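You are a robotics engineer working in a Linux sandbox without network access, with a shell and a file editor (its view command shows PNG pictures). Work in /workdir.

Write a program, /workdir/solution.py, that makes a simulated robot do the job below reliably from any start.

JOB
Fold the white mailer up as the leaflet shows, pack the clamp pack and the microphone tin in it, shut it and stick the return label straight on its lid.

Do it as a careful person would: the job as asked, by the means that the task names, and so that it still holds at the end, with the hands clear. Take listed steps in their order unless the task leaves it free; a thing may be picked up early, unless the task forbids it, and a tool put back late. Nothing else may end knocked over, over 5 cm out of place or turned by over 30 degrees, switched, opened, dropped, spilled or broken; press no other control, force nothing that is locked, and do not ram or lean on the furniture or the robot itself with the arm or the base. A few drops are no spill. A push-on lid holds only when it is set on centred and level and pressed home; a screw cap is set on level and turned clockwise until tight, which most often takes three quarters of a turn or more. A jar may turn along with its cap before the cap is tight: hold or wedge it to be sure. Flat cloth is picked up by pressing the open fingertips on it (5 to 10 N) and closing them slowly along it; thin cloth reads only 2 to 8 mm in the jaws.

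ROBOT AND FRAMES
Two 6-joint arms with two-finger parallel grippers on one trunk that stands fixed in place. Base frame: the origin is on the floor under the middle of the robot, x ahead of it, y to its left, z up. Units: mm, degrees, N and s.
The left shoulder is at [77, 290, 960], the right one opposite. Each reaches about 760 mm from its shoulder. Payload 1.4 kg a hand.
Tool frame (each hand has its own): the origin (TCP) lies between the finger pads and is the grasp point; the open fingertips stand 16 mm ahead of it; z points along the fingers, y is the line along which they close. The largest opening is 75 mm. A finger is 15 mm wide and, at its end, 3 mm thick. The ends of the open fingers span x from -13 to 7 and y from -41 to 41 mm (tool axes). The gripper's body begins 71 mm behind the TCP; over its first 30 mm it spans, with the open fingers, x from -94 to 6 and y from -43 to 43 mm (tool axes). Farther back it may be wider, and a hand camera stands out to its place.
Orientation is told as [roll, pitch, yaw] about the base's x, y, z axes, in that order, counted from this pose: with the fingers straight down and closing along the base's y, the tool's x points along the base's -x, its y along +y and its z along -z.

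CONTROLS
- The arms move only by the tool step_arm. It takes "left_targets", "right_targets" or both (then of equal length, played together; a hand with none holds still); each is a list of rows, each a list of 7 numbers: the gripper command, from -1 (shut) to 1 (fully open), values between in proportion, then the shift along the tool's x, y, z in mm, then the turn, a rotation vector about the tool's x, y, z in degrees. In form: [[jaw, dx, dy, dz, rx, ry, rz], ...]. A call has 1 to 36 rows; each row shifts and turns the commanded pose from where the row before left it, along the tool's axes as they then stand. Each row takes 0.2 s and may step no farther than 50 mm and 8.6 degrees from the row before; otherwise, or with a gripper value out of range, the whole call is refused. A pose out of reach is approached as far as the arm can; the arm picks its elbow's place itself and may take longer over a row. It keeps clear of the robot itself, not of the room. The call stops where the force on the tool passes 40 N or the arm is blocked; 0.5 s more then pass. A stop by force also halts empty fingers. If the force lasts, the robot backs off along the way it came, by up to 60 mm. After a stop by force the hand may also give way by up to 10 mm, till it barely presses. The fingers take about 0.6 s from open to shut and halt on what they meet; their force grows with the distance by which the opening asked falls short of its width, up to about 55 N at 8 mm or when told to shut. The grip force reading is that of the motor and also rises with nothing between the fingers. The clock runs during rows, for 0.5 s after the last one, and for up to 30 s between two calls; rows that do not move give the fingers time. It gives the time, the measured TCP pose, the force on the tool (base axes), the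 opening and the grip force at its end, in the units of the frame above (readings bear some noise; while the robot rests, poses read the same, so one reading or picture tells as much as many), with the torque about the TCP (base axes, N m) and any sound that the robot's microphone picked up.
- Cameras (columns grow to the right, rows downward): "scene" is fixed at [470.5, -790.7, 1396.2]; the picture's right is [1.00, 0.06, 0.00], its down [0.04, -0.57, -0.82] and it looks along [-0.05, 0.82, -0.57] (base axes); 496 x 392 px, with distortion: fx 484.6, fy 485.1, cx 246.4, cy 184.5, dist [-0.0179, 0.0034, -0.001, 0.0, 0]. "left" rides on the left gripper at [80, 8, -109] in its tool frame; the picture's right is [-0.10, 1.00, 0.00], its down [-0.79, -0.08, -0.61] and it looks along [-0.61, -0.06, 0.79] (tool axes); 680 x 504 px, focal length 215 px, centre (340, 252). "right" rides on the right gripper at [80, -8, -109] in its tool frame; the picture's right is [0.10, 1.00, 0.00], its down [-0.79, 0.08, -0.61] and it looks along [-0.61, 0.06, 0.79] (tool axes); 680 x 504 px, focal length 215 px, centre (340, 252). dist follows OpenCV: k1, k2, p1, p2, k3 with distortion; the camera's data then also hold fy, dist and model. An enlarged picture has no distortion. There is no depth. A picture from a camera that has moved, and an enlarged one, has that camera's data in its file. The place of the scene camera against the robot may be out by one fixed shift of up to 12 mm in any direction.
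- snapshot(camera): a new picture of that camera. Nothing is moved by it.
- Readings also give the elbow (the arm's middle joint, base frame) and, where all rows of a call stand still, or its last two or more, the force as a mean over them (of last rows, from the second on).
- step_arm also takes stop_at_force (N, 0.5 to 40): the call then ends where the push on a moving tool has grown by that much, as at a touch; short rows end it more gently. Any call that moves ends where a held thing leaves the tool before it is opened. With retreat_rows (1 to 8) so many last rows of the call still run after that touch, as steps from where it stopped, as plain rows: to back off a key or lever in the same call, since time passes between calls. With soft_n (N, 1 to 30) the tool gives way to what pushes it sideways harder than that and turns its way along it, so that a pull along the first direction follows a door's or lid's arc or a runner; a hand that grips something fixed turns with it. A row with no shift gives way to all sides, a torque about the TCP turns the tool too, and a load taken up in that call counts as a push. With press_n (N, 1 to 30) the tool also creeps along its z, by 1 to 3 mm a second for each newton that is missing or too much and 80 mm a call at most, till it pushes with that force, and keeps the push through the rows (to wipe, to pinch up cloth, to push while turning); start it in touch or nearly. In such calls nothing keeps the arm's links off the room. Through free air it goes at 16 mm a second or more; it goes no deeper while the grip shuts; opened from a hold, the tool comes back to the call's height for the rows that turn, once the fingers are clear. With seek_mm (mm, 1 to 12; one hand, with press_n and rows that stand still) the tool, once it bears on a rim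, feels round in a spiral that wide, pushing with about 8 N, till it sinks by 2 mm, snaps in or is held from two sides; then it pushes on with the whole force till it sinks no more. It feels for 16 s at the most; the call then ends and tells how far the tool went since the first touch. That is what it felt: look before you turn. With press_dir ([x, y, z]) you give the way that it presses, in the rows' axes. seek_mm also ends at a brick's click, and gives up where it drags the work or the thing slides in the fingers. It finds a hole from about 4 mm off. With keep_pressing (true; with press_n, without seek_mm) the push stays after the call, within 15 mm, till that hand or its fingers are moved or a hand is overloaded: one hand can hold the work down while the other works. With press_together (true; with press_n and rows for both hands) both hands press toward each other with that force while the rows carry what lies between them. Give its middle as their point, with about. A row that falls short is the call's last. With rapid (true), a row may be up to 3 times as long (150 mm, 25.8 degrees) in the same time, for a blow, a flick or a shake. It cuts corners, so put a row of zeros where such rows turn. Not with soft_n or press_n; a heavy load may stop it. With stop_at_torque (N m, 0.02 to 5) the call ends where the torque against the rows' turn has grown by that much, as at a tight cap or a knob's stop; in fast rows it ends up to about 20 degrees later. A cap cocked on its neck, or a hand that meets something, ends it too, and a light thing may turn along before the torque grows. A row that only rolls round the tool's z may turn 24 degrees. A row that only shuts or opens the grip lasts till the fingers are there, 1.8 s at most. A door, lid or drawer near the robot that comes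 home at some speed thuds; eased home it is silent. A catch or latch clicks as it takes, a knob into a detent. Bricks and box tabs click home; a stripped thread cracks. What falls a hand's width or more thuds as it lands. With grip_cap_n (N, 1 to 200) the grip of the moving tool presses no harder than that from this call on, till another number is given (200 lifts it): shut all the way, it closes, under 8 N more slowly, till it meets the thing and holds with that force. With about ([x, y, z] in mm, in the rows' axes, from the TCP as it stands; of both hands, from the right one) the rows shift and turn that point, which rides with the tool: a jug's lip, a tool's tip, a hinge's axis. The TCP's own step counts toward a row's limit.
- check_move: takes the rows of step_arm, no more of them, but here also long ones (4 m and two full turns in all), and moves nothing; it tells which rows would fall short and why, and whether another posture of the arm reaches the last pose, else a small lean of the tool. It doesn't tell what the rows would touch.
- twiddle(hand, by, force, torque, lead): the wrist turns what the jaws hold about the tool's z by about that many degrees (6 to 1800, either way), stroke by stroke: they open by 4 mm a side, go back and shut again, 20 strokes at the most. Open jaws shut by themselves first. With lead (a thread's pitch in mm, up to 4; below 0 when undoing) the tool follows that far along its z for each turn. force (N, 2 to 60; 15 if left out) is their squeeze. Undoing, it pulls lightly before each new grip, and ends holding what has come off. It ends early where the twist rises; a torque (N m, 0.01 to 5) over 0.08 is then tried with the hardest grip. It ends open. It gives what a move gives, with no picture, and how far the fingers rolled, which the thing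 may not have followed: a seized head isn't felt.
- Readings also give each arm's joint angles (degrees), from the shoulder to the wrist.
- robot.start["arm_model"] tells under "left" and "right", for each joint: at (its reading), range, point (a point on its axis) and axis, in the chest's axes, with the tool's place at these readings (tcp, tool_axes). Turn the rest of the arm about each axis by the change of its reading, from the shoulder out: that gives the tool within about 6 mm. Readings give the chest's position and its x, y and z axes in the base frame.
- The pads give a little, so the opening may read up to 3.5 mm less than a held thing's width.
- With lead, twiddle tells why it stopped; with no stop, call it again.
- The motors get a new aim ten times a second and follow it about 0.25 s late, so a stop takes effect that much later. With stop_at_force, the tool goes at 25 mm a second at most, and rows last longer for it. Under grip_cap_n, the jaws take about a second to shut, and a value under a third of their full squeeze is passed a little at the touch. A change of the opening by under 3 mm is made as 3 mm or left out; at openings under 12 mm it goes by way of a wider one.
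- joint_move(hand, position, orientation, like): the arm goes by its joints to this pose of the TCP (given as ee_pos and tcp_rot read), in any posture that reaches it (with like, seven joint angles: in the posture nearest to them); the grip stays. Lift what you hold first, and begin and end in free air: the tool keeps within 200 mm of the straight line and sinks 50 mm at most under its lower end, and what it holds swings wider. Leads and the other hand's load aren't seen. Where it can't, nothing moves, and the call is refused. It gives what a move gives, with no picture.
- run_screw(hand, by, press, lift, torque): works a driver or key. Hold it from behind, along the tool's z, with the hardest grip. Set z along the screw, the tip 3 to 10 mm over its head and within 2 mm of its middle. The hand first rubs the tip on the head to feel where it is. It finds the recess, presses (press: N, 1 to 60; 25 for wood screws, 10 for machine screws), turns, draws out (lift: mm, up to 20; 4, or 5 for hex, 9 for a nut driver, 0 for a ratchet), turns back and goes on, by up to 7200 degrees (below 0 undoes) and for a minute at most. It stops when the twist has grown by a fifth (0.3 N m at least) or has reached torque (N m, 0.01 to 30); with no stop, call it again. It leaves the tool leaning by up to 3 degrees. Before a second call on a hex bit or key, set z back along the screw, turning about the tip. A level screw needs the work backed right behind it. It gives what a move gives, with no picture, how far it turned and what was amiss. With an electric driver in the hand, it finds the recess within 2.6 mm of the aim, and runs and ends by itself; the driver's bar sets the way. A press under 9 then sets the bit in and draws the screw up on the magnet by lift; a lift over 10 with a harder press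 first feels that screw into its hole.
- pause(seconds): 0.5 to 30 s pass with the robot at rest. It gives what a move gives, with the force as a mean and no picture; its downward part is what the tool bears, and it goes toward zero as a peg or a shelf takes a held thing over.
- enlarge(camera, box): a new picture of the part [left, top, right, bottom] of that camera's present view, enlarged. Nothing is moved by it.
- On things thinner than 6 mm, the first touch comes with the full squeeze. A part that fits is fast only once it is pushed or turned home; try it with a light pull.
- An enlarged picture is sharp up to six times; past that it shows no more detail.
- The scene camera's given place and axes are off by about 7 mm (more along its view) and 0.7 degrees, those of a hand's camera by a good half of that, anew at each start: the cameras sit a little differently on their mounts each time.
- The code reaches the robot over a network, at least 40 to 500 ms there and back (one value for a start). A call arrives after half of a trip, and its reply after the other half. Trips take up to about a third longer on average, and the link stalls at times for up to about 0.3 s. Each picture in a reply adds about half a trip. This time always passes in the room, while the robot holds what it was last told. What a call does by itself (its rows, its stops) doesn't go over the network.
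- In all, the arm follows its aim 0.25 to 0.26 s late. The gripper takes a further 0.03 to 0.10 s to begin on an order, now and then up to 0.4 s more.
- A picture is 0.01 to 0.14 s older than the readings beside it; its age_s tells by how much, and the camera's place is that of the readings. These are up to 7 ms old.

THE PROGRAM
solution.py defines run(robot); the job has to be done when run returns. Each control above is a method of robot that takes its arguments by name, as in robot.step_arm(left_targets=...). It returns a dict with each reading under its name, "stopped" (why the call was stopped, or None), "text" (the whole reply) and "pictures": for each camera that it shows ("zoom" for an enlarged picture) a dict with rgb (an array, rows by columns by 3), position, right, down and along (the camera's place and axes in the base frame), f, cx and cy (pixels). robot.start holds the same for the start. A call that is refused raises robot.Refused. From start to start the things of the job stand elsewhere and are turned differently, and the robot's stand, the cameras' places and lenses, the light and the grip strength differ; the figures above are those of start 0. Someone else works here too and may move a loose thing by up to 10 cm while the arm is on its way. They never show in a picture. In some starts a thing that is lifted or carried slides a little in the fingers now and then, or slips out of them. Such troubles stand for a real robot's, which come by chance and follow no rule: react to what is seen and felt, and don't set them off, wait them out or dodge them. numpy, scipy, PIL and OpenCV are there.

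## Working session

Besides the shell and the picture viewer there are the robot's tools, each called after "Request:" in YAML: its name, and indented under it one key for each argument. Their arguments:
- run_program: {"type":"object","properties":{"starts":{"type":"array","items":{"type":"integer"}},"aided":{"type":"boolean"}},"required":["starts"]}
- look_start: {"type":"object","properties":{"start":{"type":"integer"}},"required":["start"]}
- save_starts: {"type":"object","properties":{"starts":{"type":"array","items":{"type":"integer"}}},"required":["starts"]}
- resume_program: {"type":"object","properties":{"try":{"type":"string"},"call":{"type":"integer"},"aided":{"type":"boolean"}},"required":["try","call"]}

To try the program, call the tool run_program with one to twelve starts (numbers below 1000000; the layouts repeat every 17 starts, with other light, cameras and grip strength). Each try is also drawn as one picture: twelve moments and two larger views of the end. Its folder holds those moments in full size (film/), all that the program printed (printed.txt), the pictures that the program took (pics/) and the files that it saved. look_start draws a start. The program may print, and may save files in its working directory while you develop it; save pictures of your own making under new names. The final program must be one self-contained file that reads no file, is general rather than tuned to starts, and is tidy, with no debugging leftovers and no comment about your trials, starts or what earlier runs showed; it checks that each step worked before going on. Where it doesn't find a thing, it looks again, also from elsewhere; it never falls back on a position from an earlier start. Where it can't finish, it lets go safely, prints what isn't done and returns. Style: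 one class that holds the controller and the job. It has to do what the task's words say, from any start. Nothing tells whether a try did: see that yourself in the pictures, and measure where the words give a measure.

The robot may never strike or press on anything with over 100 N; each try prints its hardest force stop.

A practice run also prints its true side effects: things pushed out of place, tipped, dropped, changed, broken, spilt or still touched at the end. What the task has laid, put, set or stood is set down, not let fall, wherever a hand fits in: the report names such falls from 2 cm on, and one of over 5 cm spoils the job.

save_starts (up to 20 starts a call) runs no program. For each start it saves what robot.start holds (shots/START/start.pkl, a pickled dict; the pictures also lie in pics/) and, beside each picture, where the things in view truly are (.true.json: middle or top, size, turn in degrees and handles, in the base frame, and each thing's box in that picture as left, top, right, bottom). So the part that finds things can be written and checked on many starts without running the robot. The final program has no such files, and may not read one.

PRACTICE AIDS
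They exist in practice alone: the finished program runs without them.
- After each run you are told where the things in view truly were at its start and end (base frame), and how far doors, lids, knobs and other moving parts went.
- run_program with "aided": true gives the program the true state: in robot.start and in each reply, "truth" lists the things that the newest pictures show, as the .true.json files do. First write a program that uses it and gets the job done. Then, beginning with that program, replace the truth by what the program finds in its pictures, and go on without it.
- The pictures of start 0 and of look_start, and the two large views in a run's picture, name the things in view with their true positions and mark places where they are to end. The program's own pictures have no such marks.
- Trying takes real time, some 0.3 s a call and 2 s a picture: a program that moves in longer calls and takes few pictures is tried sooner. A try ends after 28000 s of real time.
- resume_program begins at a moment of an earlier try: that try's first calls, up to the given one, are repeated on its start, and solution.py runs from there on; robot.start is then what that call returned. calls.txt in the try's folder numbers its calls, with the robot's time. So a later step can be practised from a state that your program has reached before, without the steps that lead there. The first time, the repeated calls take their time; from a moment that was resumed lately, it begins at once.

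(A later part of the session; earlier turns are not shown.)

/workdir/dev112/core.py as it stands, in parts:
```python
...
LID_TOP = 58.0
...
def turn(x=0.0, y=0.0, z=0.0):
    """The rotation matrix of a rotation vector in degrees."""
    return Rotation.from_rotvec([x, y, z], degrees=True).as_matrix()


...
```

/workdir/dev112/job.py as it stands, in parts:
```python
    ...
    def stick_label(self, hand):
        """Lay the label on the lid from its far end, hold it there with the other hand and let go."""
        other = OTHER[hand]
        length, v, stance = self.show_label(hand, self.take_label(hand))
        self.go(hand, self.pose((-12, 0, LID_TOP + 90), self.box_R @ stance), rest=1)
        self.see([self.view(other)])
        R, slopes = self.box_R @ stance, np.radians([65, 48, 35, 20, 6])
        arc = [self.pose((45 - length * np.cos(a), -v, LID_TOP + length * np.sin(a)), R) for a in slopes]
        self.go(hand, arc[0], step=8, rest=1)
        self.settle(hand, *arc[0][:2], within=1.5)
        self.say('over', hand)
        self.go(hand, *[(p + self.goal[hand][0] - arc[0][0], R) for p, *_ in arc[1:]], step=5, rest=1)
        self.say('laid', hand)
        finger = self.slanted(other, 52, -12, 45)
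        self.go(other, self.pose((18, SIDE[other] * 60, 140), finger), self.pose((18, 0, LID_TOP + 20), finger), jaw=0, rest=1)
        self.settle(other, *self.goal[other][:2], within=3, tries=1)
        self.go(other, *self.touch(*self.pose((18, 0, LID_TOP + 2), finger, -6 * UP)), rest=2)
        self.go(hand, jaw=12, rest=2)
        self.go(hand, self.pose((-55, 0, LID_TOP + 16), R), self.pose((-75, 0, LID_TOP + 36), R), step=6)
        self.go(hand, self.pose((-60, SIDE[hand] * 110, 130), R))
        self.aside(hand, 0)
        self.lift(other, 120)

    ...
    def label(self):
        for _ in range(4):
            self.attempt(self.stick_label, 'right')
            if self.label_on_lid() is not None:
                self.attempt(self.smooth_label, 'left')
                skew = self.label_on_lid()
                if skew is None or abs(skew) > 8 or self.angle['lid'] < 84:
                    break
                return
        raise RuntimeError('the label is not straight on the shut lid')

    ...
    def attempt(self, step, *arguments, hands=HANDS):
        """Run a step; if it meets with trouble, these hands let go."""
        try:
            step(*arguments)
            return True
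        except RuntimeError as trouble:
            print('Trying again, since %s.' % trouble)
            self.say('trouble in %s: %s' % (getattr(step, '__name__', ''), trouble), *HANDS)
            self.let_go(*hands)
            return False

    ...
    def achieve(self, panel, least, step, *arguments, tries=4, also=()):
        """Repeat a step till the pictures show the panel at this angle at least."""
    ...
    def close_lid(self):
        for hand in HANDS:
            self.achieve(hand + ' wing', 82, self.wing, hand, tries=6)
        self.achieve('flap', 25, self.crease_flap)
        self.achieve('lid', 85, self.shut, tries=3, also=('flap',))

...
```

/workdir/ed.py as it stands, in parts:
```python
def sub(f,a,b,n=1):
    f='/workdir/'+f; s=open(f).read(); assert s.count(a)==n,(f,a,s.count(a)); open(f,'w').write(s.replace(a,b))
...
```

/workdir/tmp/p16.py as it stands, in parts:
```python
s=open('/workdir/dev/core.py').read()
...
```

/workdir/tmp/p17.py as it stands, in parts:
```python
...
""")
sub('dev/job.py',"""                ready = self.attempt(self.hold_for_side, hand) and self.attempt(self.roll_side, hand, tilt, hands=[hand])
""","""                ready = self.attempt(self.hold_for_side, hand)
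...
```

```bash
cd /workdir && cat dev/core.py
```

```text
import re
from contextlib import suppress
from functools import partial
from itertools import islice, product
from operator import itemgetter

import numpy as np
import cv2
from scipy.ndimage import distance_transform_edt
from scipy.optimize import least_squares
from scipy.spatial.transform import Rotation

HANDS = ('left', 'right')
SIDE = {'left': 1, 'right': -1}
OTHER = {'left': 'right', 'right': 'left'}
UP = np.array([0.0, 0.0, 1.0])

# The robot
JOINTS = [0, 1, 3, 4, 5, 6]  # the readings that belong to real joints
STIFFNESS = np.array([80.0, 80.0, 80.0, 10.0, 10.0, 10.0])  # of the joints, in N m per radian
DOWN = np.diag([-1.0, 1.0, -1.0])  # the tool's axes with the fingers straight down
TIP = np.array([1.0, 0.0, 16.0])  # the point between the fingertips, in the tool's frame
OPEN = 75.0

# The table, and a map of it in square cells
TABLE = 740.0
TRAY = 4.0
CELL = 3.0
MAP = np.stack(np.meshgrid(np.arange(60, 820, CELL), np.arange(-570, 571, CELL), TABLE, indexing='ij'), -1)[:, :, 0]

# The mailer, in a frame in the middle of its base: u runs from the front wall to the lid and v to the left
CARD = 3.0
LID_TOP = 58.0
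TUCK_JAW = 38.0  # the opening with which the corner between lid and tuck flap is pinched
TUCK_BEND = 110.0  # the angle at which the tuck flap passes inside the front wall
HALF_OUTLINE = [
    (260.3, 0), (260.3, 46), (258.8, 53.5), (254, 61.2), (246.5, 66.1), (239, 67.6), (210, 67.6), (209.5, 73.1),
    (202.5, 73.2), (185.5, 120.4), (154.2, 120.4), (141.4, 112.6), (130.8, 104.6), (122.1, 96.1), (116, 87.3),
    (113, 80.2), (107, 81.3), (105.6, 102.7), (91.3, 127.6), (59.2, 127.7), (55, 123.6), (53.3, 123.6), (53.3, 141.4),
    (49.1, 141.8), (45.9, 202.5), (10.3, 202.5), (7.8, 205.6), (-7.8, 205.6), (-10.3, 202.5), (-45.9, 202.5),
    (-49.1, 141.8), (-53.3, 141.4), (-53.3, 123.6), (-55, 123.6), (-59.2, 127.7), (-91.3, 127.6), (-105.6, 102.7),
    (-107, 81.3), (-109, 80.8), (-109, 11), (-103.4, 9.4), (-99.4, 5.4), (-98, 0)]
OUTLINE = np.array(HALF_OUTLINE + [(u, -v) for u, v in HALF_OUTLINE[-2:0:-1]])

# The panels of the flat blank: the panel that each hangs on, a point of its crease, the way it extends, its outline
PANELS = {
    'base': (None, (0, 0), (0, 0), [(51.4, 83.3), (-51.4, 83.3), (-51.4, -83.3), (51.4, -83.3)]),
    'front': ('base', (-51.4, 0), (-1, 0), [(-51.4, 80.8), (-109, 80.8), (-109, -80.8), (-51.4, -80.8)]),
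    'back': ('base', (51.4, 0), (1, 0), [(108.6, 80.8), (51.4, 80.8), (51.4, -80.8), (108.6, -80.8)]),
    'lid': ('back', (108.6, 0), (1, 0), [(208.5, 73.1), (108.6, 73.1), (108.6, -73.1), (208.5, -73.1)]),
    'flap': ('lid', (208.5, 0), (1, 0), [(260.3, 46), (254, 61.2), (239, 67.6), (208.5, 67.6),
                                         (208.5, -67.6), (239, -67.6), (254, -61.2), (260.3, -46)])}
PANELS.update({
    hand + ' ' + name: (parent, (0, side * crease), (0, side), [(u, side * v) for u, v in outline][::side])
    for hand, side in SIDE.items() for name, parent, crease, outline in (
        ('front ear', 'front', 80,
         [(-55, 80), (-55, 124), (-59.2, 127.7), (-91.3, 127.6), (-105.6, 102.7), (-107, 80)]),
        ('back ear', 'back', 80, [(107, 80), (105.6, 102.7), (91.3, 127.6), (59.2, 127.7), (55, 124), (55, 80)]),
        ('outer', 'base', 83.3, [(53.3, 83.3), (53.3, 140.3), (-53.3, 140.3), (-53.3, 83.3)]),
        ('top', hand + ' outer', 140.3, [(49.1, 140.3), (49.1, 147.1), (-49.1, 147.1), (-49.1, 140.3)]),
        ('inner', hand + ' top', 147.1, [(49, 147.1), (45.9, 202.5), (-45.9, 202.5), (-49, 147.1)]),
        ('wing', 'lid', 71.7,
         [(203, 71.7), (185.5, 120.4), (154.2, 120.4), (130.8, 104.6), (116, 87.3), (110, 71.7)]))})

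# The things: the outline of each from above, and the weights of red, green and blue that bring it out
SQUARE = np.array([(1, 1), (-1, 1), (-1, -1), (1, -1)]) / 2
CIRCLE = np.array([(np.cos(a), np.sin(a)) for a in np.radians(range(0, 360, 10))]) / 2
THINGS = {'clamp pack': (SQUARE * (56, 40), (1.6, 0, -1.6)),
          'microphone tin': (CIRCLE * 48, (-5, 3, 2)),
          'return label': (SQUARE * (85, 60), (0, 0, 1.1))}
THING_TOP = 760.5  # on the tray
LABEL_TOP = 815.5  # on its feeder
PACKING_LEAN = 29.0  # the lean with which a hand fits between the front wall and the upright lid


def turn(x=0.0, y=0.0, z=0.0):
    """The rotation matrix of a rotation vector in degrees."""
    return Rotation.from_rotvec([x, y, z], degrees=True).as_matrix()


def turn_of(R):
    """The rotation vector, in degrees, of a rotation matrix."""
    return Rotation.from_matrix(R).as_rotvec(degrees=True)


def unit(v):
    return np.asarray(v, float) / np.linalg.norm(v)


class MailerJob:
    """The controller of both arms, what it knows of the mailer, and the steps of the job."""

    def __init__(self, robot):
        self.robot = robot
        self.state = robot.start
        self.arm = {h: self.read_arm(h) for h in HANDS}
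        self.offset = {h: np.zeros(6) for h in HANDS}
        self.command = {h: self.reading(h) for h in HANDS}
        self.goal = {h: self.full(self.tip(h)) for h in HANDS}
        self.jaw = {h: self.state[h + '_grip_width'] for h in HANDS}
        self.given_mount = {}
        for h in HANDS:
            p, R = self.reading(h)
            cp, cR = self.given_camera(self.state['pictures'][h])
            self.given_mount[h] = (R.T @ (cp - p), R.T @ cR)
        self.mount = dict(self.given_mount)
        self.white, self.lens = {}, {}
        for camera, picture in self.state['pictures'].items():
            rgb = cv2.blur(picture['rgb'], (3, 3))
            self.white[camera] = np.median(rgb[rgb[..., 2] >= np.percentile(rgb[..., 2], 97)], axis=0).astype(np.float32)
            self.lens[camera] = dict(zip('pR', self.given_camera(picture)), size=np.array(rgb.shape[1::-1]),
                                     **{key: picture[key] for key in ('f', 'cx', 'cy')})
        self.box_p, self.box_R = np.zeros(3), np.eye(3)
        self.angle = dict.fromkeys(PANELS, 0.0)
        self.rim = self.blank_edges()
        self.carries = np.array([[self.hangs_on(b, a) for b in PANELS] for a in PANELS])
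        self.grips = {}
        self.clicks = 0
        self.adrift = set()
        self.views = []
        self.room = None

    def call(self, control, **arguments):
        try:
            reply = getattr(self.robot, control)(**arguments)
        except self.robot.Refused as refusal:
            raise RuntimeError(str(refusal))
        self.clicks += 'click' in reply['text']
        return reply

    # ---------------------------------------------------------------- kinematics

    def read_arm(self, hand):
        model = self.state['arm_model'][hand]
        chest = np.array(self.state['chest position'])
        axis = np.array([unit(a) for a in np.array(model['axis'])[JOINTS]])
        low, high = np.array(model['range'])[JOINTS].T
        return dict(at=np.array(model['at'])[JOINTS], low=low, high=high, axis=axis,
                    point=np.array(model['point'])[JOINTS] + chest,
                    cross=np.array([np.cross(np.eye(3), a) for a in axis]), tcp=np.array(model['tcp']) + chest,
                    tool=Rotation.from_matrix(np.array(model['tool_axes']).T).as_matrix())

    def chain(self, hand, q):
        """The TCP's pose and the joints' points and axes at these joint angles."""
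        arm = self.arm[hand]
        R, t = np.eye(3), np.zeros(3)
        points, axes = [], []
        for K, a, p, d in zip(arm['cross'], arm['axis'], arm['point'], np.radians(q - arm['at'])):
            points.append(R @ p + t)
            axes.append(R @ a)
            M = np.eye(3) + np.sin(d) * K + (1 - np.cos(d)) * K @ K
            t = t + R @ (p - M @ p)
            R = R @ M
        return R @ arm['tcp'] + t, R @ arm['tool'], np.array(points), np.array(axes)

    def solve(self, hand, p, R, q):
        """Joint angles near q for a TCP pose, and by how many mm the pose is missed."""
        arm = self.arm[hand]
        for _ in range(60):
            pq, Rq, points, axes = self.chain(hand, q)
            e = np.r_[p - pq, 150 * np.radians(turn_of(R @ Rq.T))]
            miss = np.linalg.norm(e)
            if miss < 0.05:
                break
            J = np.hstack([np.cross(axes, pq - points), 150 * axes]).T
            dq = np.degrees(J.T @ np.linalg.solve(J @ J.T + (20 + miss) * np.eye(6), e))
            new = np.clip(q + dq * min(1, 25 / np.abs(dq).max()), arm['low'], arm['high'])
            if np.abs(new - q).max() < 0.005:
                break
            q = new
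        return q, miss

    def margin(self, hand, q):
        return min((q - self.arm[hand]['low']).min(), (self.arm[hand]['high'] - q).min())

    def joints(self, hand):
        return np.array(self.state[hand + '_joint angles'])[JOINTS]

    def reading(self, hand):
        R = Rotation.from_euler('xyz', self.state[hand + '_tcp_rot'], degrees=True).as_matrix() @ DOWN
        return np.array(self.state[hand + '_ee_pos']), R

    def corrected(self, hand, p, R, q, offset):
        """The true TCP pose that belongs to a pose and joint angles as they are read."""
        p0, R0 = self.chain(hand, q)[:2]
        p1, R1 = self.chain(hand, q + offset)[:2]
        return p + p1 - p0, R1 @ R0.T @ R

    def tip(self, hand):
        """The true pose of the point between the fingertips."""
        p, R = self.corrected(hand, *self.reading(hand), self.joints(hand), self.offset[hand])
        return p + R @ TIP, R

    # ---------------------------------------------------------------- motion

    def track(self, hand, poses, step, swing, spare=1.0):
        """The TCP commands, row by row, that take the fingertips through these true poses, or None.

        A pose is a place and an orientation; the force and torque to be exerted and the opening may follow.
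        In the poses themselves the joints have to stay `spare` degrees from their limits.
        """
        p0, R0, W0 = self.goal[hand]
        jaw0 = self.jaw[hand]
        q = self.joints(hand) + self.offset[hand]
        out = []
        for pose in poses:
            p1, R1, W1 = self.full(pose)
            jaw1 = pose[3] if len(pose) > 3 else jaw0
            w = turn_of(R0.T @ R1)
            rows = np.linalg.norm(w) / swing + np.linalg.norm(W1 - W0) / 5
            n = max(1, int(np.ceil(max(rows, np.linalg.norm(p1 - p0) / step))))
            for s in np.arange(1, n + 1) / n:
                p, R, W = p0 + s * (p1 - p0), R0 @ turn(*(s * w)), W0 + s * (W1 - W0)
                q, miss = self.solve(hand, p - R @ TIP, R, q)
                points, axes = self.chain(hand, q)[2:]
                torques = np.cross(axes, (p - points) / 1000) @ W[:3] + axes @ W[3:]
                aim = q - self.offset[hand] + np.degrees(torques / STIFFNESS)
                if miss > 1.0 or min(self.margin(hand, aim), self.margin(hand, q) + 1) < (spare if s == 1 else 1):
                    return None
                out.append((*self.chain(hand, aim)[:2], jaw0 + s * (jaw1 - jaw0)))
            p0, R0, W0, jaw0 = p1, R1, W1, jaw1
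        return out

    @staticmethod
    def full(pose):
        load = pose[2] if len(pose) > 2 else []
        return np.array(pose[0], float), pose[1], np.r_[load, np.zeros(6 - len(load))]

    def rows(self, aims, longest=1):
        """The rows that take the hands' commands through a list of aims, and for each row the aim that it leads to."""
        rows, index, command = {h: [] for h in aims[0]}, [], dict(self.command)
        for k, aim in enumerate(aims):
            steps = {h: (p - command[h][0], turn_of(command[h][1].T @ R)) for h, (p, R, _) in aim.items()}
            parts = 1 + int(max(max(np.linalg.norm(d) / 48, np.linalg.norm(w) / 8.5) for d, w in steps.values()) / longest)
            for h, (d, w) in steps.items():
                for i in range(parts):
                    R = command[h][1] @ turn(*(w * i / parts))
                    row = np.r_[np.clip(aim[h][2] / 37.5 - 1, -1, 1), R.T @ d / parts, w / parts]
                    rows[h].append([round(float(x), 5) for x in row])
                command[h] = aim[h][:2]
            index += [k] * parts
        return rows, index

    def hindrance(self, hand, poses):
        """What keeps the hand from going through these poses; empty if nothing does."""
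        aims = self.track(hand, poses, 40, 8)
        if aims is None:
            return 'out of reach'
        rows = self.rows([{hand: aim} for aim in aims[::-1 - len(aims) // 36][::-1]], longest=100)[0]
        text = self.call('check_move', **{hand + '_targets': rows[hand]})['text']
        return text if 'short' in text else ''

    def reaches(self, hand, poses):
        return self.track(hand, poses, 40, 8, spare=6) is not None and not self.hindrance(hand, poses)

    def off_body(self, hand, poses):
        """These poses, with the hand leaning away from the robot by as much as keeps it off the robot's body."""
        if any(min(p[0], p[0] - 130 * R[0, 2]) < 265 and p[2] < TABLE + 200 for p, R, *_ in poses):
            for lean in range(0, 19, 3):
                leaning = [(p, turn(y=lean) @ R, *more) for p, R, *more in poses]
                hindrance = self.hindrance(hand, leaning)
                if hindrance == 'out of reach':
                    break
                if 'body' not in hindrance:
                    if lean: self.log('   dodge', hand, lean)  # dev
                    return leaning
        return poses

    def move(self, left=None, right=None, jaw=None, step=30.0, swing=7.0, rest=0, **options):
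        """Take the fingertips of one hand or both through lists of true poses; raises RuntimeError at a stop."""
        self.jaw.update(jaw or {})
        paths = {h: self.off_body(h, poses) for h, poses in zip(HANDS, (left, right)) if poses is not None}
        tracks = {h: self.track(h, poses, step, swing) for h, poses in paths.items()}
        if any(t is None for t in tracks.values()):
            raise RuntimeError('a pose is out of reach')
        still = {h: (*self.command[h], self.jaw[h]) for h in HANDS}
        aims = [{h: t[min(k, len(t) - 1)] if t else still[h] for h, t in tracks.items()}
                for k in range(max(map(len, tracks.values())) + rest)]
        goals = {**self.goal, **{h: self.full(path[-1]) for h, path in paths.items() if path}}
        while aims:
            rows, index = self.rows(aims)
            done = index[36] if len(index) > 36 else len(aims)
            self.state = self.call('step_arm', **{h + '_targets': r[:np.searchsorted(index, done)] for h, r in rows.items()}, **options)
            stop = self.state['stopped'] or ''.join(re.findall('.*out of reach.*', self.state['text']))
            if not stop:
                for h, (p, R, width) in aims[done - 1].items():
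                    self.command[h], self.jaw[h] = (p, R), width
                aims = aims[done:]
                continue
            row = re.search(r'row (\d+)', stop)
            done = index[min(int(row.group(1)), len(index)) - 1] if row else 0
            short = re.search(r'short by ([\d.]+) mm and ([\d.]+) degrees', stop)
            near = not self.state['stopped'] and short and float(short.group(1)) < 12 and float(short.group(2)) < 7
            for h in HANDS if self.state['stopped'] else rows:
                self.command[h], self.goal[h] = aims[done][h][:2] if near else self.reading(h), self.full(self.tip(h))
                self.jaw[h] = aims[done].get(h, still[h])[2]
                self.adrift.add(h)
            if not near and 'left the tool' not in stop:
                raise RuntimeError(stop)
            aims = [{**still, **aim} for aim in aims[done + bool(near):]]
        self.goal = goals

    def anchor(self, hand):
        """After a stop the commanded pose is known only roughly; in free air, set it outright."""
        if hand in self.adrift:
            p, R = self.command[hand]
            angles = Rotation.from_matrix(R @ DOWN).as_euler('xyz', degrees=True)
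            with suppress(RuntimeError):
                self.state = self.call('joint_move', hand=hand, position=p.tolist(), orientation=angles.tolist(),
                                       like=list(self.state[hand + '_joint angles']))
                self.adrift.discard(hand)

    def go(self, hand, *poses, jaw=None, **options):
        self.move(**{hand: list(poses)}, jaw=None if jaw is None else {hand: jaw}, **options)

    def settle(self, hand, p, R, within=1.0, tries=3):
        """Bring the fingertips to a pose, making up for the joints' friction."""
        for _ in range(tries):
            error = p - self.tip(hand)[0]
            if np.linalg.norm(error) < within:
                break
            self.go(hand, (self.goal[hand][0] + error, R, self.goal[hand][2]), rest=1)

    def guide(self, hand, poses):
        """Go from pose to pose, aiming beyond each by as much as the fingertips have been trailing."""
        lag = self.goal[hand][0] - self.tip(hand)[0]
        for p, *rest in poses:
            lag = np.clip(lag, -35, 35)
            self.go(hand, (p + lag, *rest), step=7, rest=1)
            lag = lag + 0.7 * (p - self.tip(hand)[0])

    def touch(self, p, R, load):
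        """The end of a path that comes gently onto a surface at p and then leans on it with this load."""
        load = self.full((p, R, load))[2]
        way = unit(load[:3])
        return ([(p - d * way, R) for d in (14, 9, 6, 4, 2, 0)] + [(p, R, load * f / np.linalg.norm(load[:3])) for f in (1, 2, 3, 3)]
                + [(p, R, load)])

    def width(self, hand):
        return self.state[hand + '_grip_width']

    def at(self, u, v, z):
        """The place in the room of a point in the mailer's frame, z above the table."""
        return self.box_p + self.box_R @ np.array([u, v, z], float)

    def local(self, p):
        return self.box_R.T @ (p - self.box_p)

    # ---------------------------------------------------------------- cameras

    @staticmethod
    def given_camera(picture):
        axes = np.c_[picture['right'], picture['down'], picture['along']]
        return np.array(picture['position']), Rotation.from_matrix(axes).as_matrix()

    def camera(self, hand):
        p, R = self.tip(hand)
        return p + R @ (self.mount[hand][0] - TIP), R @ self.mount[hand][1]

    def look(self, camera, box=None):
        """A new picture, with the camera's pose as well as it is known."""
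        if box is None:
            reply = self.call('snapshot', camera=camera)
        else:
            reply = self.call('enlarge', camera=camera, box=[int(round(b)) for b in box])
        picture = dict(next(iter(reply['pictures'].values())), camera=camera)
        picture['p'], picture['R'] = self.given_camera(picture)
        if camera != 'scene':
            picture['p'], picture['R'] = self.camera(camera)
        self.on_look(camera, picture, reply)
        return picture

    @staticmethod
    def project(picture, points):
        X = (np.asarray(points, float) - picture['p']) @ picture['R']
        return np.array([picture['cx'], picture['cy']]) + picture['f'] * X[..., :2] / np.maximum(X[..., 2:], 1.0)

    @staticmethod
    def sample(image, uv):
        uv = (uv - 0.5).astype(np.float32)
        return cv2.remap(image, uv[..., 0], uv[..., 1], cv2.INTER_LINEAR, borderMode=cv2.BORDER_CONSTANT,
                         borderValue=(np.nan,) * 4)

    @staticmethod
    def rim_points(outline, step=6.0):
        """Points along a closed outline, with their outward normals."""
        points, normals = [], []
        for a, b in zip(outline, np.roll(outline, -1, 0)):
            length = np.linalg.norm(b - a)
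            if length >= 7:
                t = (b - a) / length
                n = max(1, int((length - 4) / step))
                for s in (np.arange(n) + 0.5) / n * (length - 4) + 2:
                    points.append(a + t * s)
                    normals.append([t[1], -t[0]])
        return np.array(points), np.array(normals)

    def fit_blank(self, picture, box_p, box_R):
        """The flat blank's pose in the camera's axes, fitted from a guess, and how many outline points agree."""
        R, t = picture['R'].T @ box_R, picture['R'].T @ (box_p - picture['p'])
        rgb = cv2.GaussianBlur(picture['rgb'].astype(np.float32), (0, 0), 0.7)
        rim, normal = self.rim_points(OUTLINE)
        outward = np.c_[normal, np.zeros(len(rim))]
        f, centre = picture['f'], np.array([picture['cx'], picture['cy']])

        def pixel(X):
            return centre + f * X[:, :2] / np.maximum(X[:, 2:], 1.0)

        for reach in (30, 20, 12, 6, 4, 3, 3):
            facing = (((-R.T @ t)[:2] - rim) * normal).sum(1) > 0
            P = np.c_[rim, np.where(facing, 0.0, CARD)]
            X = P @ R.T + t
            uv = pixel(X)
            n = (pixel(X + np.cross([0, 0, 1], outward) @ R.T) - uv) @ np.array([[0, -1], [1, 0]])
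            n *= (np.sign(((pixel(X + outward @ R.T) - uv) * n).sum(1)) / (np.linalg.norm(n, axis=1) + 1e-9))[:, None]
            s = np.arange(-reach - 3, reach + 3.01, 0.5)
            strip = self.sample(rgb, uv[:, None] + s[None, :, None] * n[:, None])
            red, blue = strip[..., 0], strip[..., 2]
            fall = np.nan_to_num(blue[:, 4:-8] - blue[:, 8:-4])
            inside, outside = blue[:, :-12], blue[:, 12:]
            on_wood = (outside < 0.5 * inside) & (outside < 0.62 * red[:, 12:])
            valid = on_wood & (inside > 0.55 * red[:, :-12]) & (inside > 50)
            k = (fall * valid * np.exp(-0.5 * (s[6:-6] / reach) ** 2)).argmax(1)
            i = np.arange(len(k))
            good = (fall[i, k] * valid[i, k] > 15) & (X[:, 2] > 20) & (k > 0) & (k < fall.shape[1] - 1)
            if good.sum() < 20:
                return R, t, 0
            k = np.clip(k, 1, fall.shape[1] - 2)
            a, b, c = fall[i, k - 1], fall[i, k], fall[i, k + 1]
            shift = s[6:-6][k] + 0.5 * np.clip(0.5 * (a - c) / np.minimum(a - 2 * b + c, -1e-3), -1, 1)
            seen, n, P = (uv + n * shift[:, None])[good], n[good], P[good]
            for _ in range(6):
                X = P @ R.T + t
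                r = ((seen - pixel(X)) * n).sum(1)
                g = f * np.c_[n / X[:, 2:], -(n * X[:, :2]).sum(1) / X[:, 2] ** 2]
                J = np.c_[np.cross(X, g), g]
                w = 1 / (1 + (r / max(0.5, reach / 6)) ** 2)
                dx = np.linalg.solve(J.T @ (J * w[:, None]) + np.diag([1e3] * 3 + [1e-2] * 3), J.T @ (w * r))
                M = Rotation.from_rotvec(dx[:3]).as_matrix()
                R, t = M @ R, M @ t + dx[3:]
        return R, t, int((np.abs(r) < 1).sum())

    # ---------------------------------------------------------------- calibration

    def stance(self, hand, p, lean=0.0, side=0.0, roll=0.0):
        """An orientation whose fingers lean away from the shoulder by `lean` and point to the left by `side`."""
        away = p - self.arm[hand]['point'][0]
        return turn(z=np.degrees(np.arctan2(away[1], away[0]))) @ turn(side, -lean) @ turn(z=roll) @ DOWN

    def park(self, hand):
        return np.array([250.0, 330.0 * SIDE[hand], 985.0]), DOWN

    def view_blank(self):
        """Views of the flat blank in many postures: the picture, the readings and its pose in the camera's axes."""
        views = []
        middle = np.clip(self.box_p, [320, -40, TABLE], [440, 40, TABLE])
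        for h, s in SIDE.items():
            for u, v, z, lean, side, roll in ((-20, 90, 130, 5, 0, 20), (10, 20, 120, 25, -15, -70), (0, 40, 90, 15, 20, -85),
                                              (0, 90, 100, 0, 0, 0), (30, 30, 130, 30, 0, 10), (30, 20, 90, 20, -15, 75),
                                              (20, 70, 110, 10, 15, 85), (0, 20, 80, 15, 0, 30)):
                p = middle + [u, s * v, z]
                poses = ((p, self.stance(h, p, lean + more, s * side, s * roll)) for more in (0, 8, 16))
                pose = next((pose for pose in poses if self.reaches(h, [pose])), None)
                if pose:
                    self.go(h, pose, jaw=0, rest=1)
                    picture = self.look(h)
                    guesses = (self.box_p, self.box_R), self.find_blank(picture, turn_of(self.box_R)[2] + np.arange(-12, 13, 4))[1:]
                    R, t, n = max((self.fit_blank(picture, *guess) for guess in guesses), key=itemgetter(2))
                    if n > 60:
                        views.append((picture, *self.reading(h), self.joints(h), R, t))
            self.go(h, self.park(h), step=40)
        return views

    def calibrate(self):
        """Find the joints' offsets, the cameras' mounts and the blank's pose from views of it, and map the table."""
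        def errors(x, batches):
            out = [x[:24] * np.tile([1.5] * 3 + [0.6] * 3 + [0.2] * 3 + [1.5] * 3, 2), 0.02 * x[24:]]
            for h, y in zip(HANDS, (x[:12], x[12:24])):
                self.offset[h] = y[:6] + [0, 0, 0.7, -1.6, 0, 0]
                self.mount[h] = (self.given_mount[h][0] + y[6:9], turn(*y[9:]) @ self.given_mount[h][1])
            for (box_p, box_R, views), y in zip(batches, x[24:].reshape(-1, 3)):
                self.box_p, self.box_R = box_p + [y[0], y[1], 0], turn(z=y[2]) @ box_R
                for picture, p, R, q, R_seen, t_seen in views:
                    h = picture['camera']
                    p, R = self.corrected(h, p, R, q, self.offset[h])
                    M = self.box_R @ R_seen.T @ (R @ self.mount[h][1]).T
                    out.append(np.r_[self.box_p - M @ R @ (self.mount[h][0] + self.mount[h][1] @ t_seen) - p, 3 * turn_of(M)])
                    picture['R'] = self.box_R @ R_seen.T
                    picture['p'] = self.box_p - picture['R'] @ t_seen
            return np.concatenate(out)

        known = dict(self.offset), dict(self.mount)
        views = self.view_blank()
        batches = self.views + [(self.box_p, self.box_R, views)]
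        fit = least_squares(errors, np.zeros(24 + 3 * len(batches)), loss='soft_l1', f_scale=2.0, args=(batches,))
        misses = np.linalg.norm(errors(fit.x, batches)[len(fit.x):].reshape(-1, 6), axis=1)[-len(views):]
        self.log('calibrated on %d views to' % len(views), np.sort(misses)[-4:], fit.x[:24])
        fitting = [view for view, miss in zip(views, misses) if miss < 5]
        if min(sum(view[0]['camera'] == h for view in fitting) for h in HANDS) < 5:
            self.offset, self.mount = known
            raise RuntimeError('the views of the blank do not agree')
        self.views.append((*batches[-1][:2], fitting))
        for h in HANDS:
            self.goal[h] = self.full(self.tip(h))
        self.survey([view[0] for view in fitting] + [self.look(h) for h in HANDS])
```

```bash
cd /workdir && cat > tmp/p200.py <<'EOF'
from ed import *
sub('dev/job.py',"self.achieve('lid', 85, self.shut, tries=3, also=('flap',))","self.achieve('lid', 85, self.shut, tries=6, also=('flap',))")
sub('dev/job.py',"R, slopes = self.box_R @ stance, np.radians([65, 48, 35, 20, 6])","R, slopes = self.box_R @ turn(z=-1) @ stance, np.radians([65, 48, 35, 20, 6])")
sub('dev/job.py',"(45 - length * np.cos(a), -v, LID_TOP","(46 - length * np.cos(a), -4 - v, LID_TOP")
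sub('dev/job.py',"print('Trying again, since %s.' % trouble)","print('A step went wrong and is taken up again: %s' % trouble)")
sub('dev/job.py',"""                if skew is None or abs(skew) > 8 or self.angle['lid'] < 84:
                    break
                return
        raise RuntimeError('the label is not straight on the shut lid')""","""                if skew is None or abs(skew) > 8:
                    break
                if self.angle['lid'] < 85:
                    self.achieve('lid', 85, self.shut, also=('flap',))
                return
        raise RuntimeError('the label is not straight on the lid')""")
EOF
PYTHONPATH=.:$PYTHONPATH python3 tmp/p200.py && timeout 500 python3 dry.py 3 -8 2>&1 | tail -15; cat dev/see.py
```

```text
3 <module> target (array([378.,  -8., 740.]), 0) from [450. -71. 740.] 17.0
3 fold_up    diagonal 1 1 1
3 <module> target (array([378.,  -8., 740.]), 0) from [378.  -8. 740.] 0.0
fold_up raise_front:1033 rarm 3:-9

    # ---------------------------------------------------------------- the table from above

    def tones(self, picture):
        """The picture's colours as shares of the card's, and where it shows card and where wood."""
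        rgb = cv2.GaussianBlur(picture['rgb'].astype(np.float32), (0, 0), 0.8) / self.white[picture['camera']]
        coolness = (rgb[..., 2] + 0.02) / (rgb[..., 0] + 0.02)
        return rgb, (rgb.min(2) > 0.5) & (coolness > 0.75), coolness < 0.55

    def from_above(self, picture, image, height=0.0):
        """What an image of this picture's size shows of each cell of the map, at a height above the table."""
        return np.nan_to_num(self.sample(image.astype(np.float32), self.project(picture, MAP + height * UP)))

    @staticmethod
    def stencil(outline, size):
        """How much of each cell of a square lies inside an outline about its middle."""
        cells = np.zeros((8 * size + 4, 8 * size + 4), np.float32)
        cv2.fillPoly(cells, [np.round(4 * (outline[:, ::-1] + size) + 1.5).astype(np.int32)], 1)
        return cv2.resize(cells, None, fx=0.25, fy=0.25, interpolation=cv2.INTER_AREA)

    def find_blank(self, picture, yaws):
        """The best match of the flat blank in a picture: its score, 1 being perfect, its place and its turn."""
        _, card, wood = self.tones(picture)
        size, found = 100, []
        votes = np.pad(self.from_above(picture, 1.0 * card - wood), size)
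        for yaw in yaws:
            inside = self.stencil(OUTLINE @ turn(z=yaw)[:2, :2].T / CELL, size)
            around = cv2.dilate(inside, np.ones((21, 21), np.uint8)) - inside
            match = cv2.matchTemplate(votes, np.float32(inside / inside.sum() - around / around.sum()) / 2, cv2.TM_CCORR)
            found.append((match.max(), MAP[np.unravel_index(match.argmax(), match.shape)], turn(z=yaw)))
        return max(found, key=itemgetter(0))

    def survey(self, pictures):
        """Map how far each spot of the table is from its edges and from other things than the flat blank."""
        blank = OUTLINE @ self.box_R[:2, :2].T + self.box_p[:2] - MAP[0, 0, :2]
        free = cv2.fillPoly(np.zeros(MAP.shape[:2], np.uint8), [np.int32(blank[:, ::-1] / CELL)], 1)
        free |= sum(self.from_above(picture, self.tones(picture)[2]) for picture in pictures) > 0.5
        free = cv2.morphologyEx(free, cv2.MORPH_CLOSE, np.ones((3, 3), np.uint8))
        _, parts, sizes, _ = cv2.connectedComponentsWithStats(1 - free)
        free[sizes[parts, cv2.CC_STAT_AREA] < 150] = 1
        free = cv2.morphologyEx(free, cv2.MORPH_OPEN, np.ones((19, 19), np.uint8))
        _, parts, sizes, _ = cv2.connectedComponentsWithStats(free)
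        free = parts == 1 + sizes[1:, cv2.CC_STAT_AREA].argmax()
        self.room = CELL * (distance_transform_edt(free) - distance_transform_edt(~free))

    def room_at(self, spots):
        cells = np.clip(np.round((spots - MAP[0, 0, :2]) / CELL).astype(int), 0, np.array(self.room.shape) - 1)
        return self.room[cells[..., 0], cells[..., 1]]

    def place_for(self, x, y, back=261, left=206, right=206, hand=(), yaw=0):
        """The place nearest to (x, y) with room for the mailer, as far as it extends, and for the spots of a hand."""
        places = np.stack(np.meshgrid(np.arange(306, x + 16, CELL), y + np.arange(-75, 76, CELL)), -1).reshape(-1, 2)
        rim = self.rim_points(np.clip(OUTLINE, [-25, -right], [back, left]))[0]
        spots = np.vstack([rim, *hand]) @ turn(z=yaw)[:2, :2].T
        wanted = np.r_[np.where((np.abs(rim[:, 1]) > 100), 26, 12), [14] * len(hand)]
        cost = (np.maximum(wanted - self.room_at(places[:, None] + spots), 0) ** 2).sum(1) / 30
        cost += 0.15 * np.linalg.norm((places - [x, y]) * [1.5, 1], axis=1) + 0.5 * np.maximum(345 - places[:, 0], 0)
        return np.r_[places[cost.argmin()], TABLE]

    def route(self, target, swing):
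        """Places and turns of the blank on the way to a target that keeps it clearest of other things."""
        yaw, rim = turn_of(self.box_R)[2], self.rim_points(OUTLINE)[0]
        s = np.linspace(0, 1, int(max(np.linalg.norm(target - self.box_p) / 8, abs(swing) / 3)) + 2)[:, None]
        routes = [[(self.box_p + [x, y, 0] * (target - self.box_p), turn(z=yaw - w * swing)) for x, y, w in s + s * (1 - s) * haste]
                  for haste in product((0, 1, -1), repeat=3)]
        return min(routes, key=lambda route: sum(np.maximum(8 - self.room_at(p[:2] + rim @ R[:2, :2].T), 0).max() ** 2 for p, R in route))

    def locate_blank(self):
        """Find the flat blank from the parked hands, or else from farther out; its outline has to fit, too."""
        for x, y in ((0, 0), (120, 0), (120, 130)):
            found = []
            for h in HANDS:
                p, R = self.park(h)
                self.go(h, (p + [x, -SIDE[h] * y, 0], turn(y=-x / 6) @ R), jaw=0, step=40, rest=1)
                self.anchor(h)
            for picture in map(self.look, HANDS):
                matches = [self.find_blank(picture, range(yaw, yaw + 90, 3)) for yaw in range(-135, 225, 90)]
                found += [match for match in matches if self.fit_blank(picture, *match[1:])[2] > 70]
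            if found:
                _, self.box_p, self.box_R = max(found, key=itemgetter(0))
                self.log('blank', len(found), self.box_p, turn_of(self.box_R)[2])
                return self.see([self.view(h) for h in HANDS]) if self.views else None
        raise RuntimeError('the blank is not to be seen')
```

```bash
cd /workdir && python3 build.py tmp/final.py && cat dev/fit.py dev/things.py
```

```text
unused angle in by_side
1808 lines; over 120: 0 over 130: 0 max 120

    # ---------------------------------------------------------------- the mailer as it is folded

    def hangs_on(self, panel, other):
        return panel is not None and (panel == other or self.hangs_on(PANELS[panel][0], other))

    def frame(self, panel, angles):
        """The turn and shift that take a panel of the flat blank to its place at these crease angles."""
        parent, crease, out, _ = PANELS[panel]
        if parent is None:
            return np.eye(3), np.zeros(3)
        R, t = self.frame(parent, angles)
        M, c = turn(*(angles.get(panel, 0) * np.cross(np.r_[out, 0], UP))), np.r_[crease, CARD / 2]
        return R @ M, t + R @ (c - M @ c)

    def blank_edges(self):
        """Points on the panels' edges: place, outward normal, panel, and whose crease it is (0 for a cut edge)."""
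        rows = []
        for k, (name, panel) in enumerate(PANELS.items()):
            for p, n in zip(*self.rim_points(np.array(panel[3]), 5)):
                creases = [j for j, (other, (parent, at, out, _)) in enumerate(PANELS.items())
                           if name in (other, parent) and abs(n @ out) > 0.9 and abs((p - at) @ out) < 2]
                rows.append((np.r_[p, CARD / 2], np.r_[n, 0], k, creases[0] if creases else 0))
        return [np.array(column) for column in zip(*rows)]

    def frames(self, angles):
        """The turns and shifts that take the panels of the flat blank to their places in the room."""
        turns, shifts = zip(*[self.frame(panel, angles) for panel in PANELS])
        return self.box_R @ np.array(turns), np.array(shifts) @ self.box_R.T + self.box_p

    def corners(self, angles):
        """The corners of each panel in the room."""
        return [np.c_[panel[3], np.zeros(len(panel[3]))] @ R.T + t for panel, R, t in zip(PANELS.values(), *self.frames(angles))]

    def edges(self, picture, angles):
        """The edges of the faces that a picture should show: places, directions across them, weights and panels."""
        flat, normal, panel, crease = self.rim
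        turns, shifts = self.frames(angles)
        bend = np.radians([angles[name] for name in PANELS])[crease]
        P = np.einsum('nij,nj->ni', turns[panel], flat) + shifts[panel]
        out = np.einsum('nij,nj->ni', turns[panel], normal)
        face, ray = turns[panel, :, 2], P - picture['p']
        ray /= np.linalg.norm(ray, axis=1)[:, None]
        shown = ((crease == 0) | (np.abs(bend) > 0.5)) & (ray @ picture['R'][:, 2] > 0.2)
        for M, t, (_, _, _, outline) in zip(turns, shifts, PANELS.values()):
            eye, Q = (picture['p'] - t) @ M - CARD / 2 * UP, (P - 2 * out - t) @ M - CARD / 2 * UP
            pierced = Q[:, :2] + (eye[:2] - Q[:, :2]) * (Q[:, 2:] / (Q[:, 2:] - eye[2]))
            sides = (np.roll(outline, -1, 0) - outline) @ [[0, -1], [1, 0]]
            shown &= ~((Q[:, 2] * np.sign(eye[2]) < -0.3) & (pierced @ sides.T < (sides * outline).sum(1)).all(1))
        toward = -np.sign((face * ray).sum(1))[:, None] * CARD / 2
        P = P + toward * (face - out * np.tan(np.clip(bend, -1.6, 1.6) / 2)[:, None])
        across = np.cross(np.cross(face, out), ray)
        weight = np.linalg.norm(across, axis=1) + 1e-9
        across *= (np.sign((across * out).sum(1)) / weight)[:, None]
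        weight *= np.minimum(np.abs((face * ray).sum(1)) / 0.3, 1)
        return P[shown], across[shown], weight[shown], panel[shown]

    def contrast(self, picture, P, across, reach):
        """How much each edge point looks like an edge of card at each offset across it, and whether it is in sight."""
        offsets = np.arange(-reach - 1.5, reach + 1.51, 0.5)
        strip = self.sample(picture['tones'], self.project(picture, P[:, None] + offsets[:, None] * across[:, None]))
        _, card, dark = np.moveaxis(np.nan_to_num(strip), 2, 0)
        step = np.abs(np.nan_to_num(strip[:, 1:-5, 0] - strip[:, 5:-1, 0]))
        middle = len(offsets) // 2
        sight = np.isfinite(strip[:, middle, 0]) * (1 - dark[:, middle - 4])
        return offsets[3:-3], step / (step + 0.15) * card[:, :-6] * (1 - dark[:, 6:]), sight

    def agreement(self, pictures, angles, ignored=()):
        """The sum of the evidence for the edges that the pictures should show, and the number of those."""
        total = count = 0
        for picture in pictures:
            P, across, weight, panel = self.edges(picture, angles)
            if len(P):
                _, edge, sight = self.contrast(picture, P, across, 1.5)
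                weight = weight * sight * ~np.isin(panel, ignored)
                total, count = total + weight @ (edge.max(1) - 0.35), count + weight.sum()
        return total, count

    def cover(self, pictures, angles, ignored=()):
        """How much more card than wood the pictures show where the panels should be, scaled like `agreement`."""
        total, corners = 0, [c for k, c in enumerate(self.corners(angles)) if k not in ignored]
        for picture in pictures:
            _, card, dark = np.moveaxis(picture['tones'][2::4, 2::4], 2, 0)
            shape = np.zeros(card.shape, np.uint8)
            for outline in corners:
                cv2.fillPoly(shape, [np.int32(np.clip(self.project(picture, outline) / 4, -1e4, 1e4))], 1)
            total += (shape * (2 * card + dark - 1)).sum() * (4 * np.linalg.norm(picture['p'] - self.box_p) / picture['f']) ** 2 / 600
        return total

    def refine(self, pictures, reaches, loose, ignored):
        """Fit the mailer's place and creases, and the cameras' poses within their play, to the edges seen."""
        names = list(PANELS)
        doubt = np.r_[30, 30, 15, [20 if name in loose else 3 for name in names], ([2.5] * 3 + [0.6] * 3) * len(pictures)]
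        moved = np.zeros(len(doubt))
        for reach in reaches:
            turns, shifts = self.frames(self.angle)
            rows, misses, weights = [np.zeros((0, len(doubt)))], [[]], [[]]
            for i, picture in enumerate(pictures):
                P, across, weight, panel = self.edges(picture, self.angle)
                if not len(P):
                    continue
                offsets, edge, _ = self.contrast(picture, P, across, reach)
                peak = (edge >= np.roll(edge, 1, 1)) & (edge >= np.roll(edge, -1, 1)) & (np.abs(offsets) < reach)
                edge = edge * peak * np.exp(-0.5 * (offsets / reach) ** 2)
                J = np.zeros((len(P), len(doubt)))
                J[:, :2], J[:, 2] = across[:, :2], np.radians(np.cross(P - self.box_p, across)[:, 2])
                for k, (_, crease, out, _) in enumerate(PANELS.values()):
                    moment = np.cross(P - turns[k] @ np.r_[crease, CARD / 2] - shifts[k], across)
                    J[:, 3 + k] = np.radians(moment @ turns[k] @ np.cross(np.r_[out, 0], UP)) * self.carries[k, panel]
                J[:, 3 + len(names) + 6 * i:][:, :6] = -np.c_[across, np.radians(np.cross(P - picture['p'], across))]
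                rows.append(J)
                misses.append(offsets[edge.argmax(1)])
                weights.append(weight * np.maximum(edge.max(1) - 0.2, 0) * ~np.isin(panel, ignored))
            J, miss, weight, step = np.vstack(rows), np.concatenate(misses), np.concatenate(weights), 0 * moved
            for scale in (reach, reach / 2, reach / 4, reach / 4):
                w = weight / (1 + ((miss - J @ step) / scale) ** 2) / max(1, reach / 2) ** 2
                step = np.linalg.solve(J.T @ (J * w[:, None]) + np.diag(doubt ** -2), J.T @ (w * miss) - moved / doubt ** 2)
            moved += step
            self.box_p, self.box_R = self.box_p + np.r_[step[:2], 0], turn(z=step[2]) @ self.box_R
            self.angle = {name: self.angle[name] + d for name, d in zip(names, step[3:])}
            for picture, d in zip(pictures, step[3 + len(names):].reshape(-1, 6)):
                picture['p'], picture['R'] = picture['p'] + d[:3], turn(*d[3:]) @ picture['R']

    def beyond(self, panels):
        """The numbers of these panels and of all that hang on them."""
        return np.flatnonzero(self.carries[[list(PANELS).index(panel) for panel in panels]].any(0))

    def likeliest(self, pictures, angles, panels, play):
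        """The scores and sets of angles that agree best with the pictures when these panels turn by up to `play`."""
        panel, *rest = panels
        tried = [{**angles, panel: a} for a in range(-60 if 'ear' in panel else -15, 160 if panel == 'flap' else 109, 3)
                 if abs(a - angles[panel]) <= play]
        ignored = self.beyond(rest)
        scores = np.array([self.agreement(pictures, trial, ignored)[0] + self.cover(pictures, trial, ignored) for trial in tried])
        peaks = [k for k in np.argsort(-scores) if scores[k] == scores[max(k - 4, 0):k + 5].max()]
        if not rest:
            return [(scores[k], tried[k]) for k in peaks[:2]]
        found = [self.likeliest(pictures, tried[k], rest, play)[0] for k in peaks[:3 if self.hangs_on(rest[0], panel) else 1]]
        return sorted(found, key=itemgetter(0), reverse=True)

    def fit(self, pictures, doubtful, play, box_p, box_R, coarse=(20, 14, 10, 6, 4, 3)):
        """Fit the mailer's place and the doubtful panels from this pose; returns the agreement and the outcome."""
        known, outcomes = (self.box_p, self.box_R, self.angle), []
        pictures, self.box_p, self.box_R = [dict(picture) for picture in pictures], box_p, box_R
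        self.refine(pictures, coarse, (), self.beyond(doubtful))
        place = self.box_p, self.box_R
        for _, self.angle in self.likeliest(pictures, self.angle, doubtful, play) if doubtful else [(0, self.angle)]:
            views, (self.box_p, self.box_R) = [dict(picture) for picture in pictures], place
            for reaches in ((5, 3, 2, 2), (12, 8, 5, 3, 2, 2))[:1 + bool(doubtful)]:
                self.refine(views, reaches, doubtful, ())
                total, count = self.agreement(views, self.angle)
                angles = {**known[2], **{panel: self.angle[panel] for panel in ('front', 'back', *doubtful)}}
                outcomes.append((total + self.cover(views, self.angle), total / max(count, 30), self.box_p, self.box_R, angles))
        self.box_p, self.box_R, self.angle = known
        return max(outcomes, key=itemgetter(0))[1:]

    def search(self, pictures, doubtful):
        """Poses all round the mailer's last one that put its edges between card and wood, the best first."""
        shifts = np.stack(np.meshgrid(np.arange(-130, 131, 10), np.arange(-130, 131, 10), 0), -1).reshape(-1, 1, 3)
        views = [(picture, np.float32(self.tones(picture)[2]), *self.edges(picture, self.angle)) for picture in pictures]
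        found = []
        for yaw in range(-48, 49, 6):
            score = np.zeros(len(shifts))
            for (picture, wood, P, across, weight, panel), (offset, worth) in product(views, ((-6, -2), (6, 1))):
                if len(P):
                    places = (P + offset * across - self.box_p) @ turn(z=yaw).T + self.box_p + shifts
                    seen = np.nan_to_num(self.sample(wood, self.project(picture, places)), nan=0.5)
                    score += worth * seen @ (weight * ~np.isin(panel, self.beyond(doubtful)))
            found.append((score.max(), self.box_p + shifts[score.argmax(), 0], turn(z=yaw) @ self.box_R))
        return [pose[1:] for pose in sorted(found, key=lambda pose: -pose[0])[:4]]

    def look_at(self, hand, points, margin):
        """A picture that is enlarged to these points and a margin round them, as far as they are in view."""
        view = dict(self.lens[hand])
        view['p'], view['R'] = self.camera(hand)
        size = view['size']
        uv = np.clip(self.project(view, np.vstack([points + margin * way for way in np.r_[np.eye(3), -np.eye(3)]])), 0, size)
        half = size / 2 * np.clip((np.ptp(uv, axis=0) / size).max(), 0.2, 1)
        middle = np.clip((uv.min(0) + uv.max(0)) / 2, half, size - half)
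        return self.look(hand, np.r_[middle - half, middle + half])

    def view(self, hand, margin=20.0):
        """A picture of the mailer, with its brightness and how much each pixel looks like card and like a gripper."""
        picture = self.look_at(hand, np.vstack(self.corners(self.angle)), margin)
        rgb = self.tones(picture)[0]
        cool, bright = np.clip(((rgb[..., 2] + 0.02) / (rgb[..., 0] + 0.02) - 0.55) / 0.2, 0, 1), np.clip((rgb[..., 0] - 0.2) / 0.08, 0, 1)
        picture['tones'] = np.dstack([np.log(rgb[..., 2] + 0.1), cool * bright, cv2.erode(cool * (1 - bright), np.ones((5, 5)))])
        return picture

    def see(self, pictures, *doubtful, play=180):
        """Take the mailer's place and the angles of the doubtful panels from these views, or else from wider ones."""
        start = doubtful, play, self.box_p, self.box_R
        best = self.fit(pictures, *start)
        if len(pictures) == 1 or best[0] < 0.3:
            best = max(best, self.fit(pictures, *start, coarse=()), key=itemgetter(0))
        if best[0] < 0.2:
            self.log('   poor fit %.2f' % best[0])
            wide = [self.view(h, 150) for h in HANDS if any(picture['camera'] == h for picture in pictures)]
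            other = max((self.fit(wide, doubtful, play, *pose) for pose in self.search(wide, doubtful)), key=itemgetter(0))
            best = other if other[0] > best[0] + 0.05 else best
        self.quality = best[0]  # dev
        if best[0] < 0.06:
            raise RuntimeError('the mailer does not look as it should')
        self.box_p, self.box_R, self.angle = best[1:]

    def confirm(self, *hands):
        """Make sure, just before the mailer is touched, that it still lies where it was seen."""
        p, R = self.box_p, self.box_R
        self.see([self.view(h) for h in hands])
        if np.linalg.norm(self.box_p - p) > 10 or abs(turn_of(R.T @ self.box_R)[2]) > 5:
            raise RuntimeError('the mailer has been moved')

    # ---------------------------------------------------------------- the things and the label

    def match(self, picture, name, origin, extent, cell, yaws, axes=np.eye(3)):
        """Find a thing's outline on a plane, within `extent` of its origin; returns score, middle and turn."""
        outline, tint = THINGS[name]
        size = int((np.linalg.norm(outline, axis=1).max() + 10) / cell)
        steps = cell * np.arange(-size - extent // cell, size + extent // cell + 1)
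        grid = origin + steps[:, None, None] * axes[:, 0] + steps[:, None] * axes[:, 1]
        rgb = self.sample(self.tones(picture)[0], self.project(picture, grid))

        def directions(image):
            along, across = np.gradient(cv2.GaussianBlur(image, (0, 0), 0.8), axis=(0, 1))
            return (along + 1j * across) ** 2

        slope = np.nan_to_num(directions(np.log(rgb + 0.1)))
        slope = slope.sum(2) / (np.abs(slope).sum(2) + 0.003)
        features = np.nan_to_num(np.dstack([slope.real, slope.imag, np.clip(rgb @ tint, 0, 1)])).astype(np.float32)
        best = (-1.0, origin, 0.0)
        for yaw in yaws:
            inside = self.stencil(outline @ turn(z=yaw)[:2, :2].T / cell, size)
            around = cv2.dilate(inside, np.ones((2 * int(4 / cell) + 1,) * 2)) - inside
            rim = directions(inside) / np.abs(directions(inside)).sum()
            pattern = np.dstack([rim.real, rim.imag, inside / inside.sum() - 0.7 * around / around.sum()]).astype(np.float32)
            scores = cv2.matchTemplate(features, pattern, cv2.TM_CCORR) / 2
            if scores.max() > best[0]:
                best = scores.max(), grid[size:, size:][np.unravel_index(scores.argmax(), scores.shape)], yaw
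        return best

    def find(self, hand, name, top, least):
        """Look for a thing from one place after another; returns the middle of its top, its turn and the picture."""
        found = []
        for x, y, lean in ((400, 310, 20), (310, 330, 8), (490, 310, 32), (430, 420, 22), (420, 235, 26)):
            self.go(hand, (np.array([x, SIDE[hand] * y, top + 135]), turn(y=-lean) @ DOWN), jaw=0, rest=1)
            picture = self.look(hand)
            found.append((*self.match(picture, name, np.array([440, SIDE[hand] * 260, top]), 290, 2, range(0, 180, 4)), picture))
            self.log('   find', name, '%.2f' % found[-1][0], *found[-1][1:3])
            if found[-1][0] > least + 0.1:
                break
        score, *sighting = max(found, key=itemgetter(0))
        if score < least:
            raise RuntimeError('the %s is not to be seen' % name)
        return sighting

    def find_thing(self, hand, name):
        """The middle of a thing's top, which is lower on the bare table than on the tray, and its turn."""
        p, yaw, picture = self.find(hand, name, THING_TOP, 0.5)
        around = p - 17 * UP + 45 * np.array([[turn(z=a)[:, 0] for a in range(0, 360, 15)]])
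        wood = np.nan_to_num(self.sample(np.float32(self.tones(picture)[2]), self.project(picture, around)))
        return p - TRAY * (wood.mean() > 0.7) * UP, yaw

    def refind(self, hand, name, p, yaw):
        """The place of a thing, and by how much its turn was misjudged, from a hand that is about to take it."""
        score, near, turned = self.match(self.look_at(hand, p, 75), name, p, 20, 1, yaw + np.arange(-10, 11))
        self.log('   refind', '%.2f' % score, near - p, turned - yaw)
        if score < 0.36 or np.linalg.norm(near - p) > 15:
            raise RuntimeError('the %s has been moved' % name)
        return near, turned - yaw

    def find_label(self, hand):
        """The middle of the label and its turn, counted toward the feeder, whose colour is cooler than the table's."""
        p, yaw, picture = self.find(hand, 'return label', LABEL_TOP, 0.62)
        patch = np.stack(np.meshgrid(np.linspace(65, 95, 5), np.linspace(-40, 40, 9), 0), -1)[:, :, 0]

        def warmth(angle):
            red, _, blue = self.sample(self.tones(picture)[0], self.project(picture, p + patch @ turn(z=angle).T)).T
            return np.nan_to_num((red - blue) / (red + blue + 0.05), nan=0.12).mean()

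        self.log('   warmth', warmth(yaw), warmth(yaw - 180))
        return p, min((yaw, yaw - 180), key=warmth)

    def is_packed(self, name, pictures):
        found = [self.match(picture, name, self.at(0, 0, 20), 60, 1.5, range(0, 180, 6)) for picture in pictures]
        score, p, _ = max(found, key=itemgetter(0))
        self.log('   packed', name, '%.2f' % score, self.local(p))
        return score > 0.42 and (np.abs(self.local(p)[:2]) < (35, 60)).all()
```

```bash
cd /workdir && python3 build.py && cp solution.py tmp/final_v1.py && grep -n "truth\|say(\|log(\|open(" solution.py; python3 -m pyflakes solution.py 2>&1 | head
```

```text
unused angle in by_side
1808 lines; over 120: 0 over 130: 0 max 120
798:        picture['tones'] = np.dstack([np.log(rgb[..., 2] + 0.1), cool * bright,
838:        slope = np.nan_to_num(directions(np.log(rgb + 0.1)))
python3.13: No module named pyflakes
```

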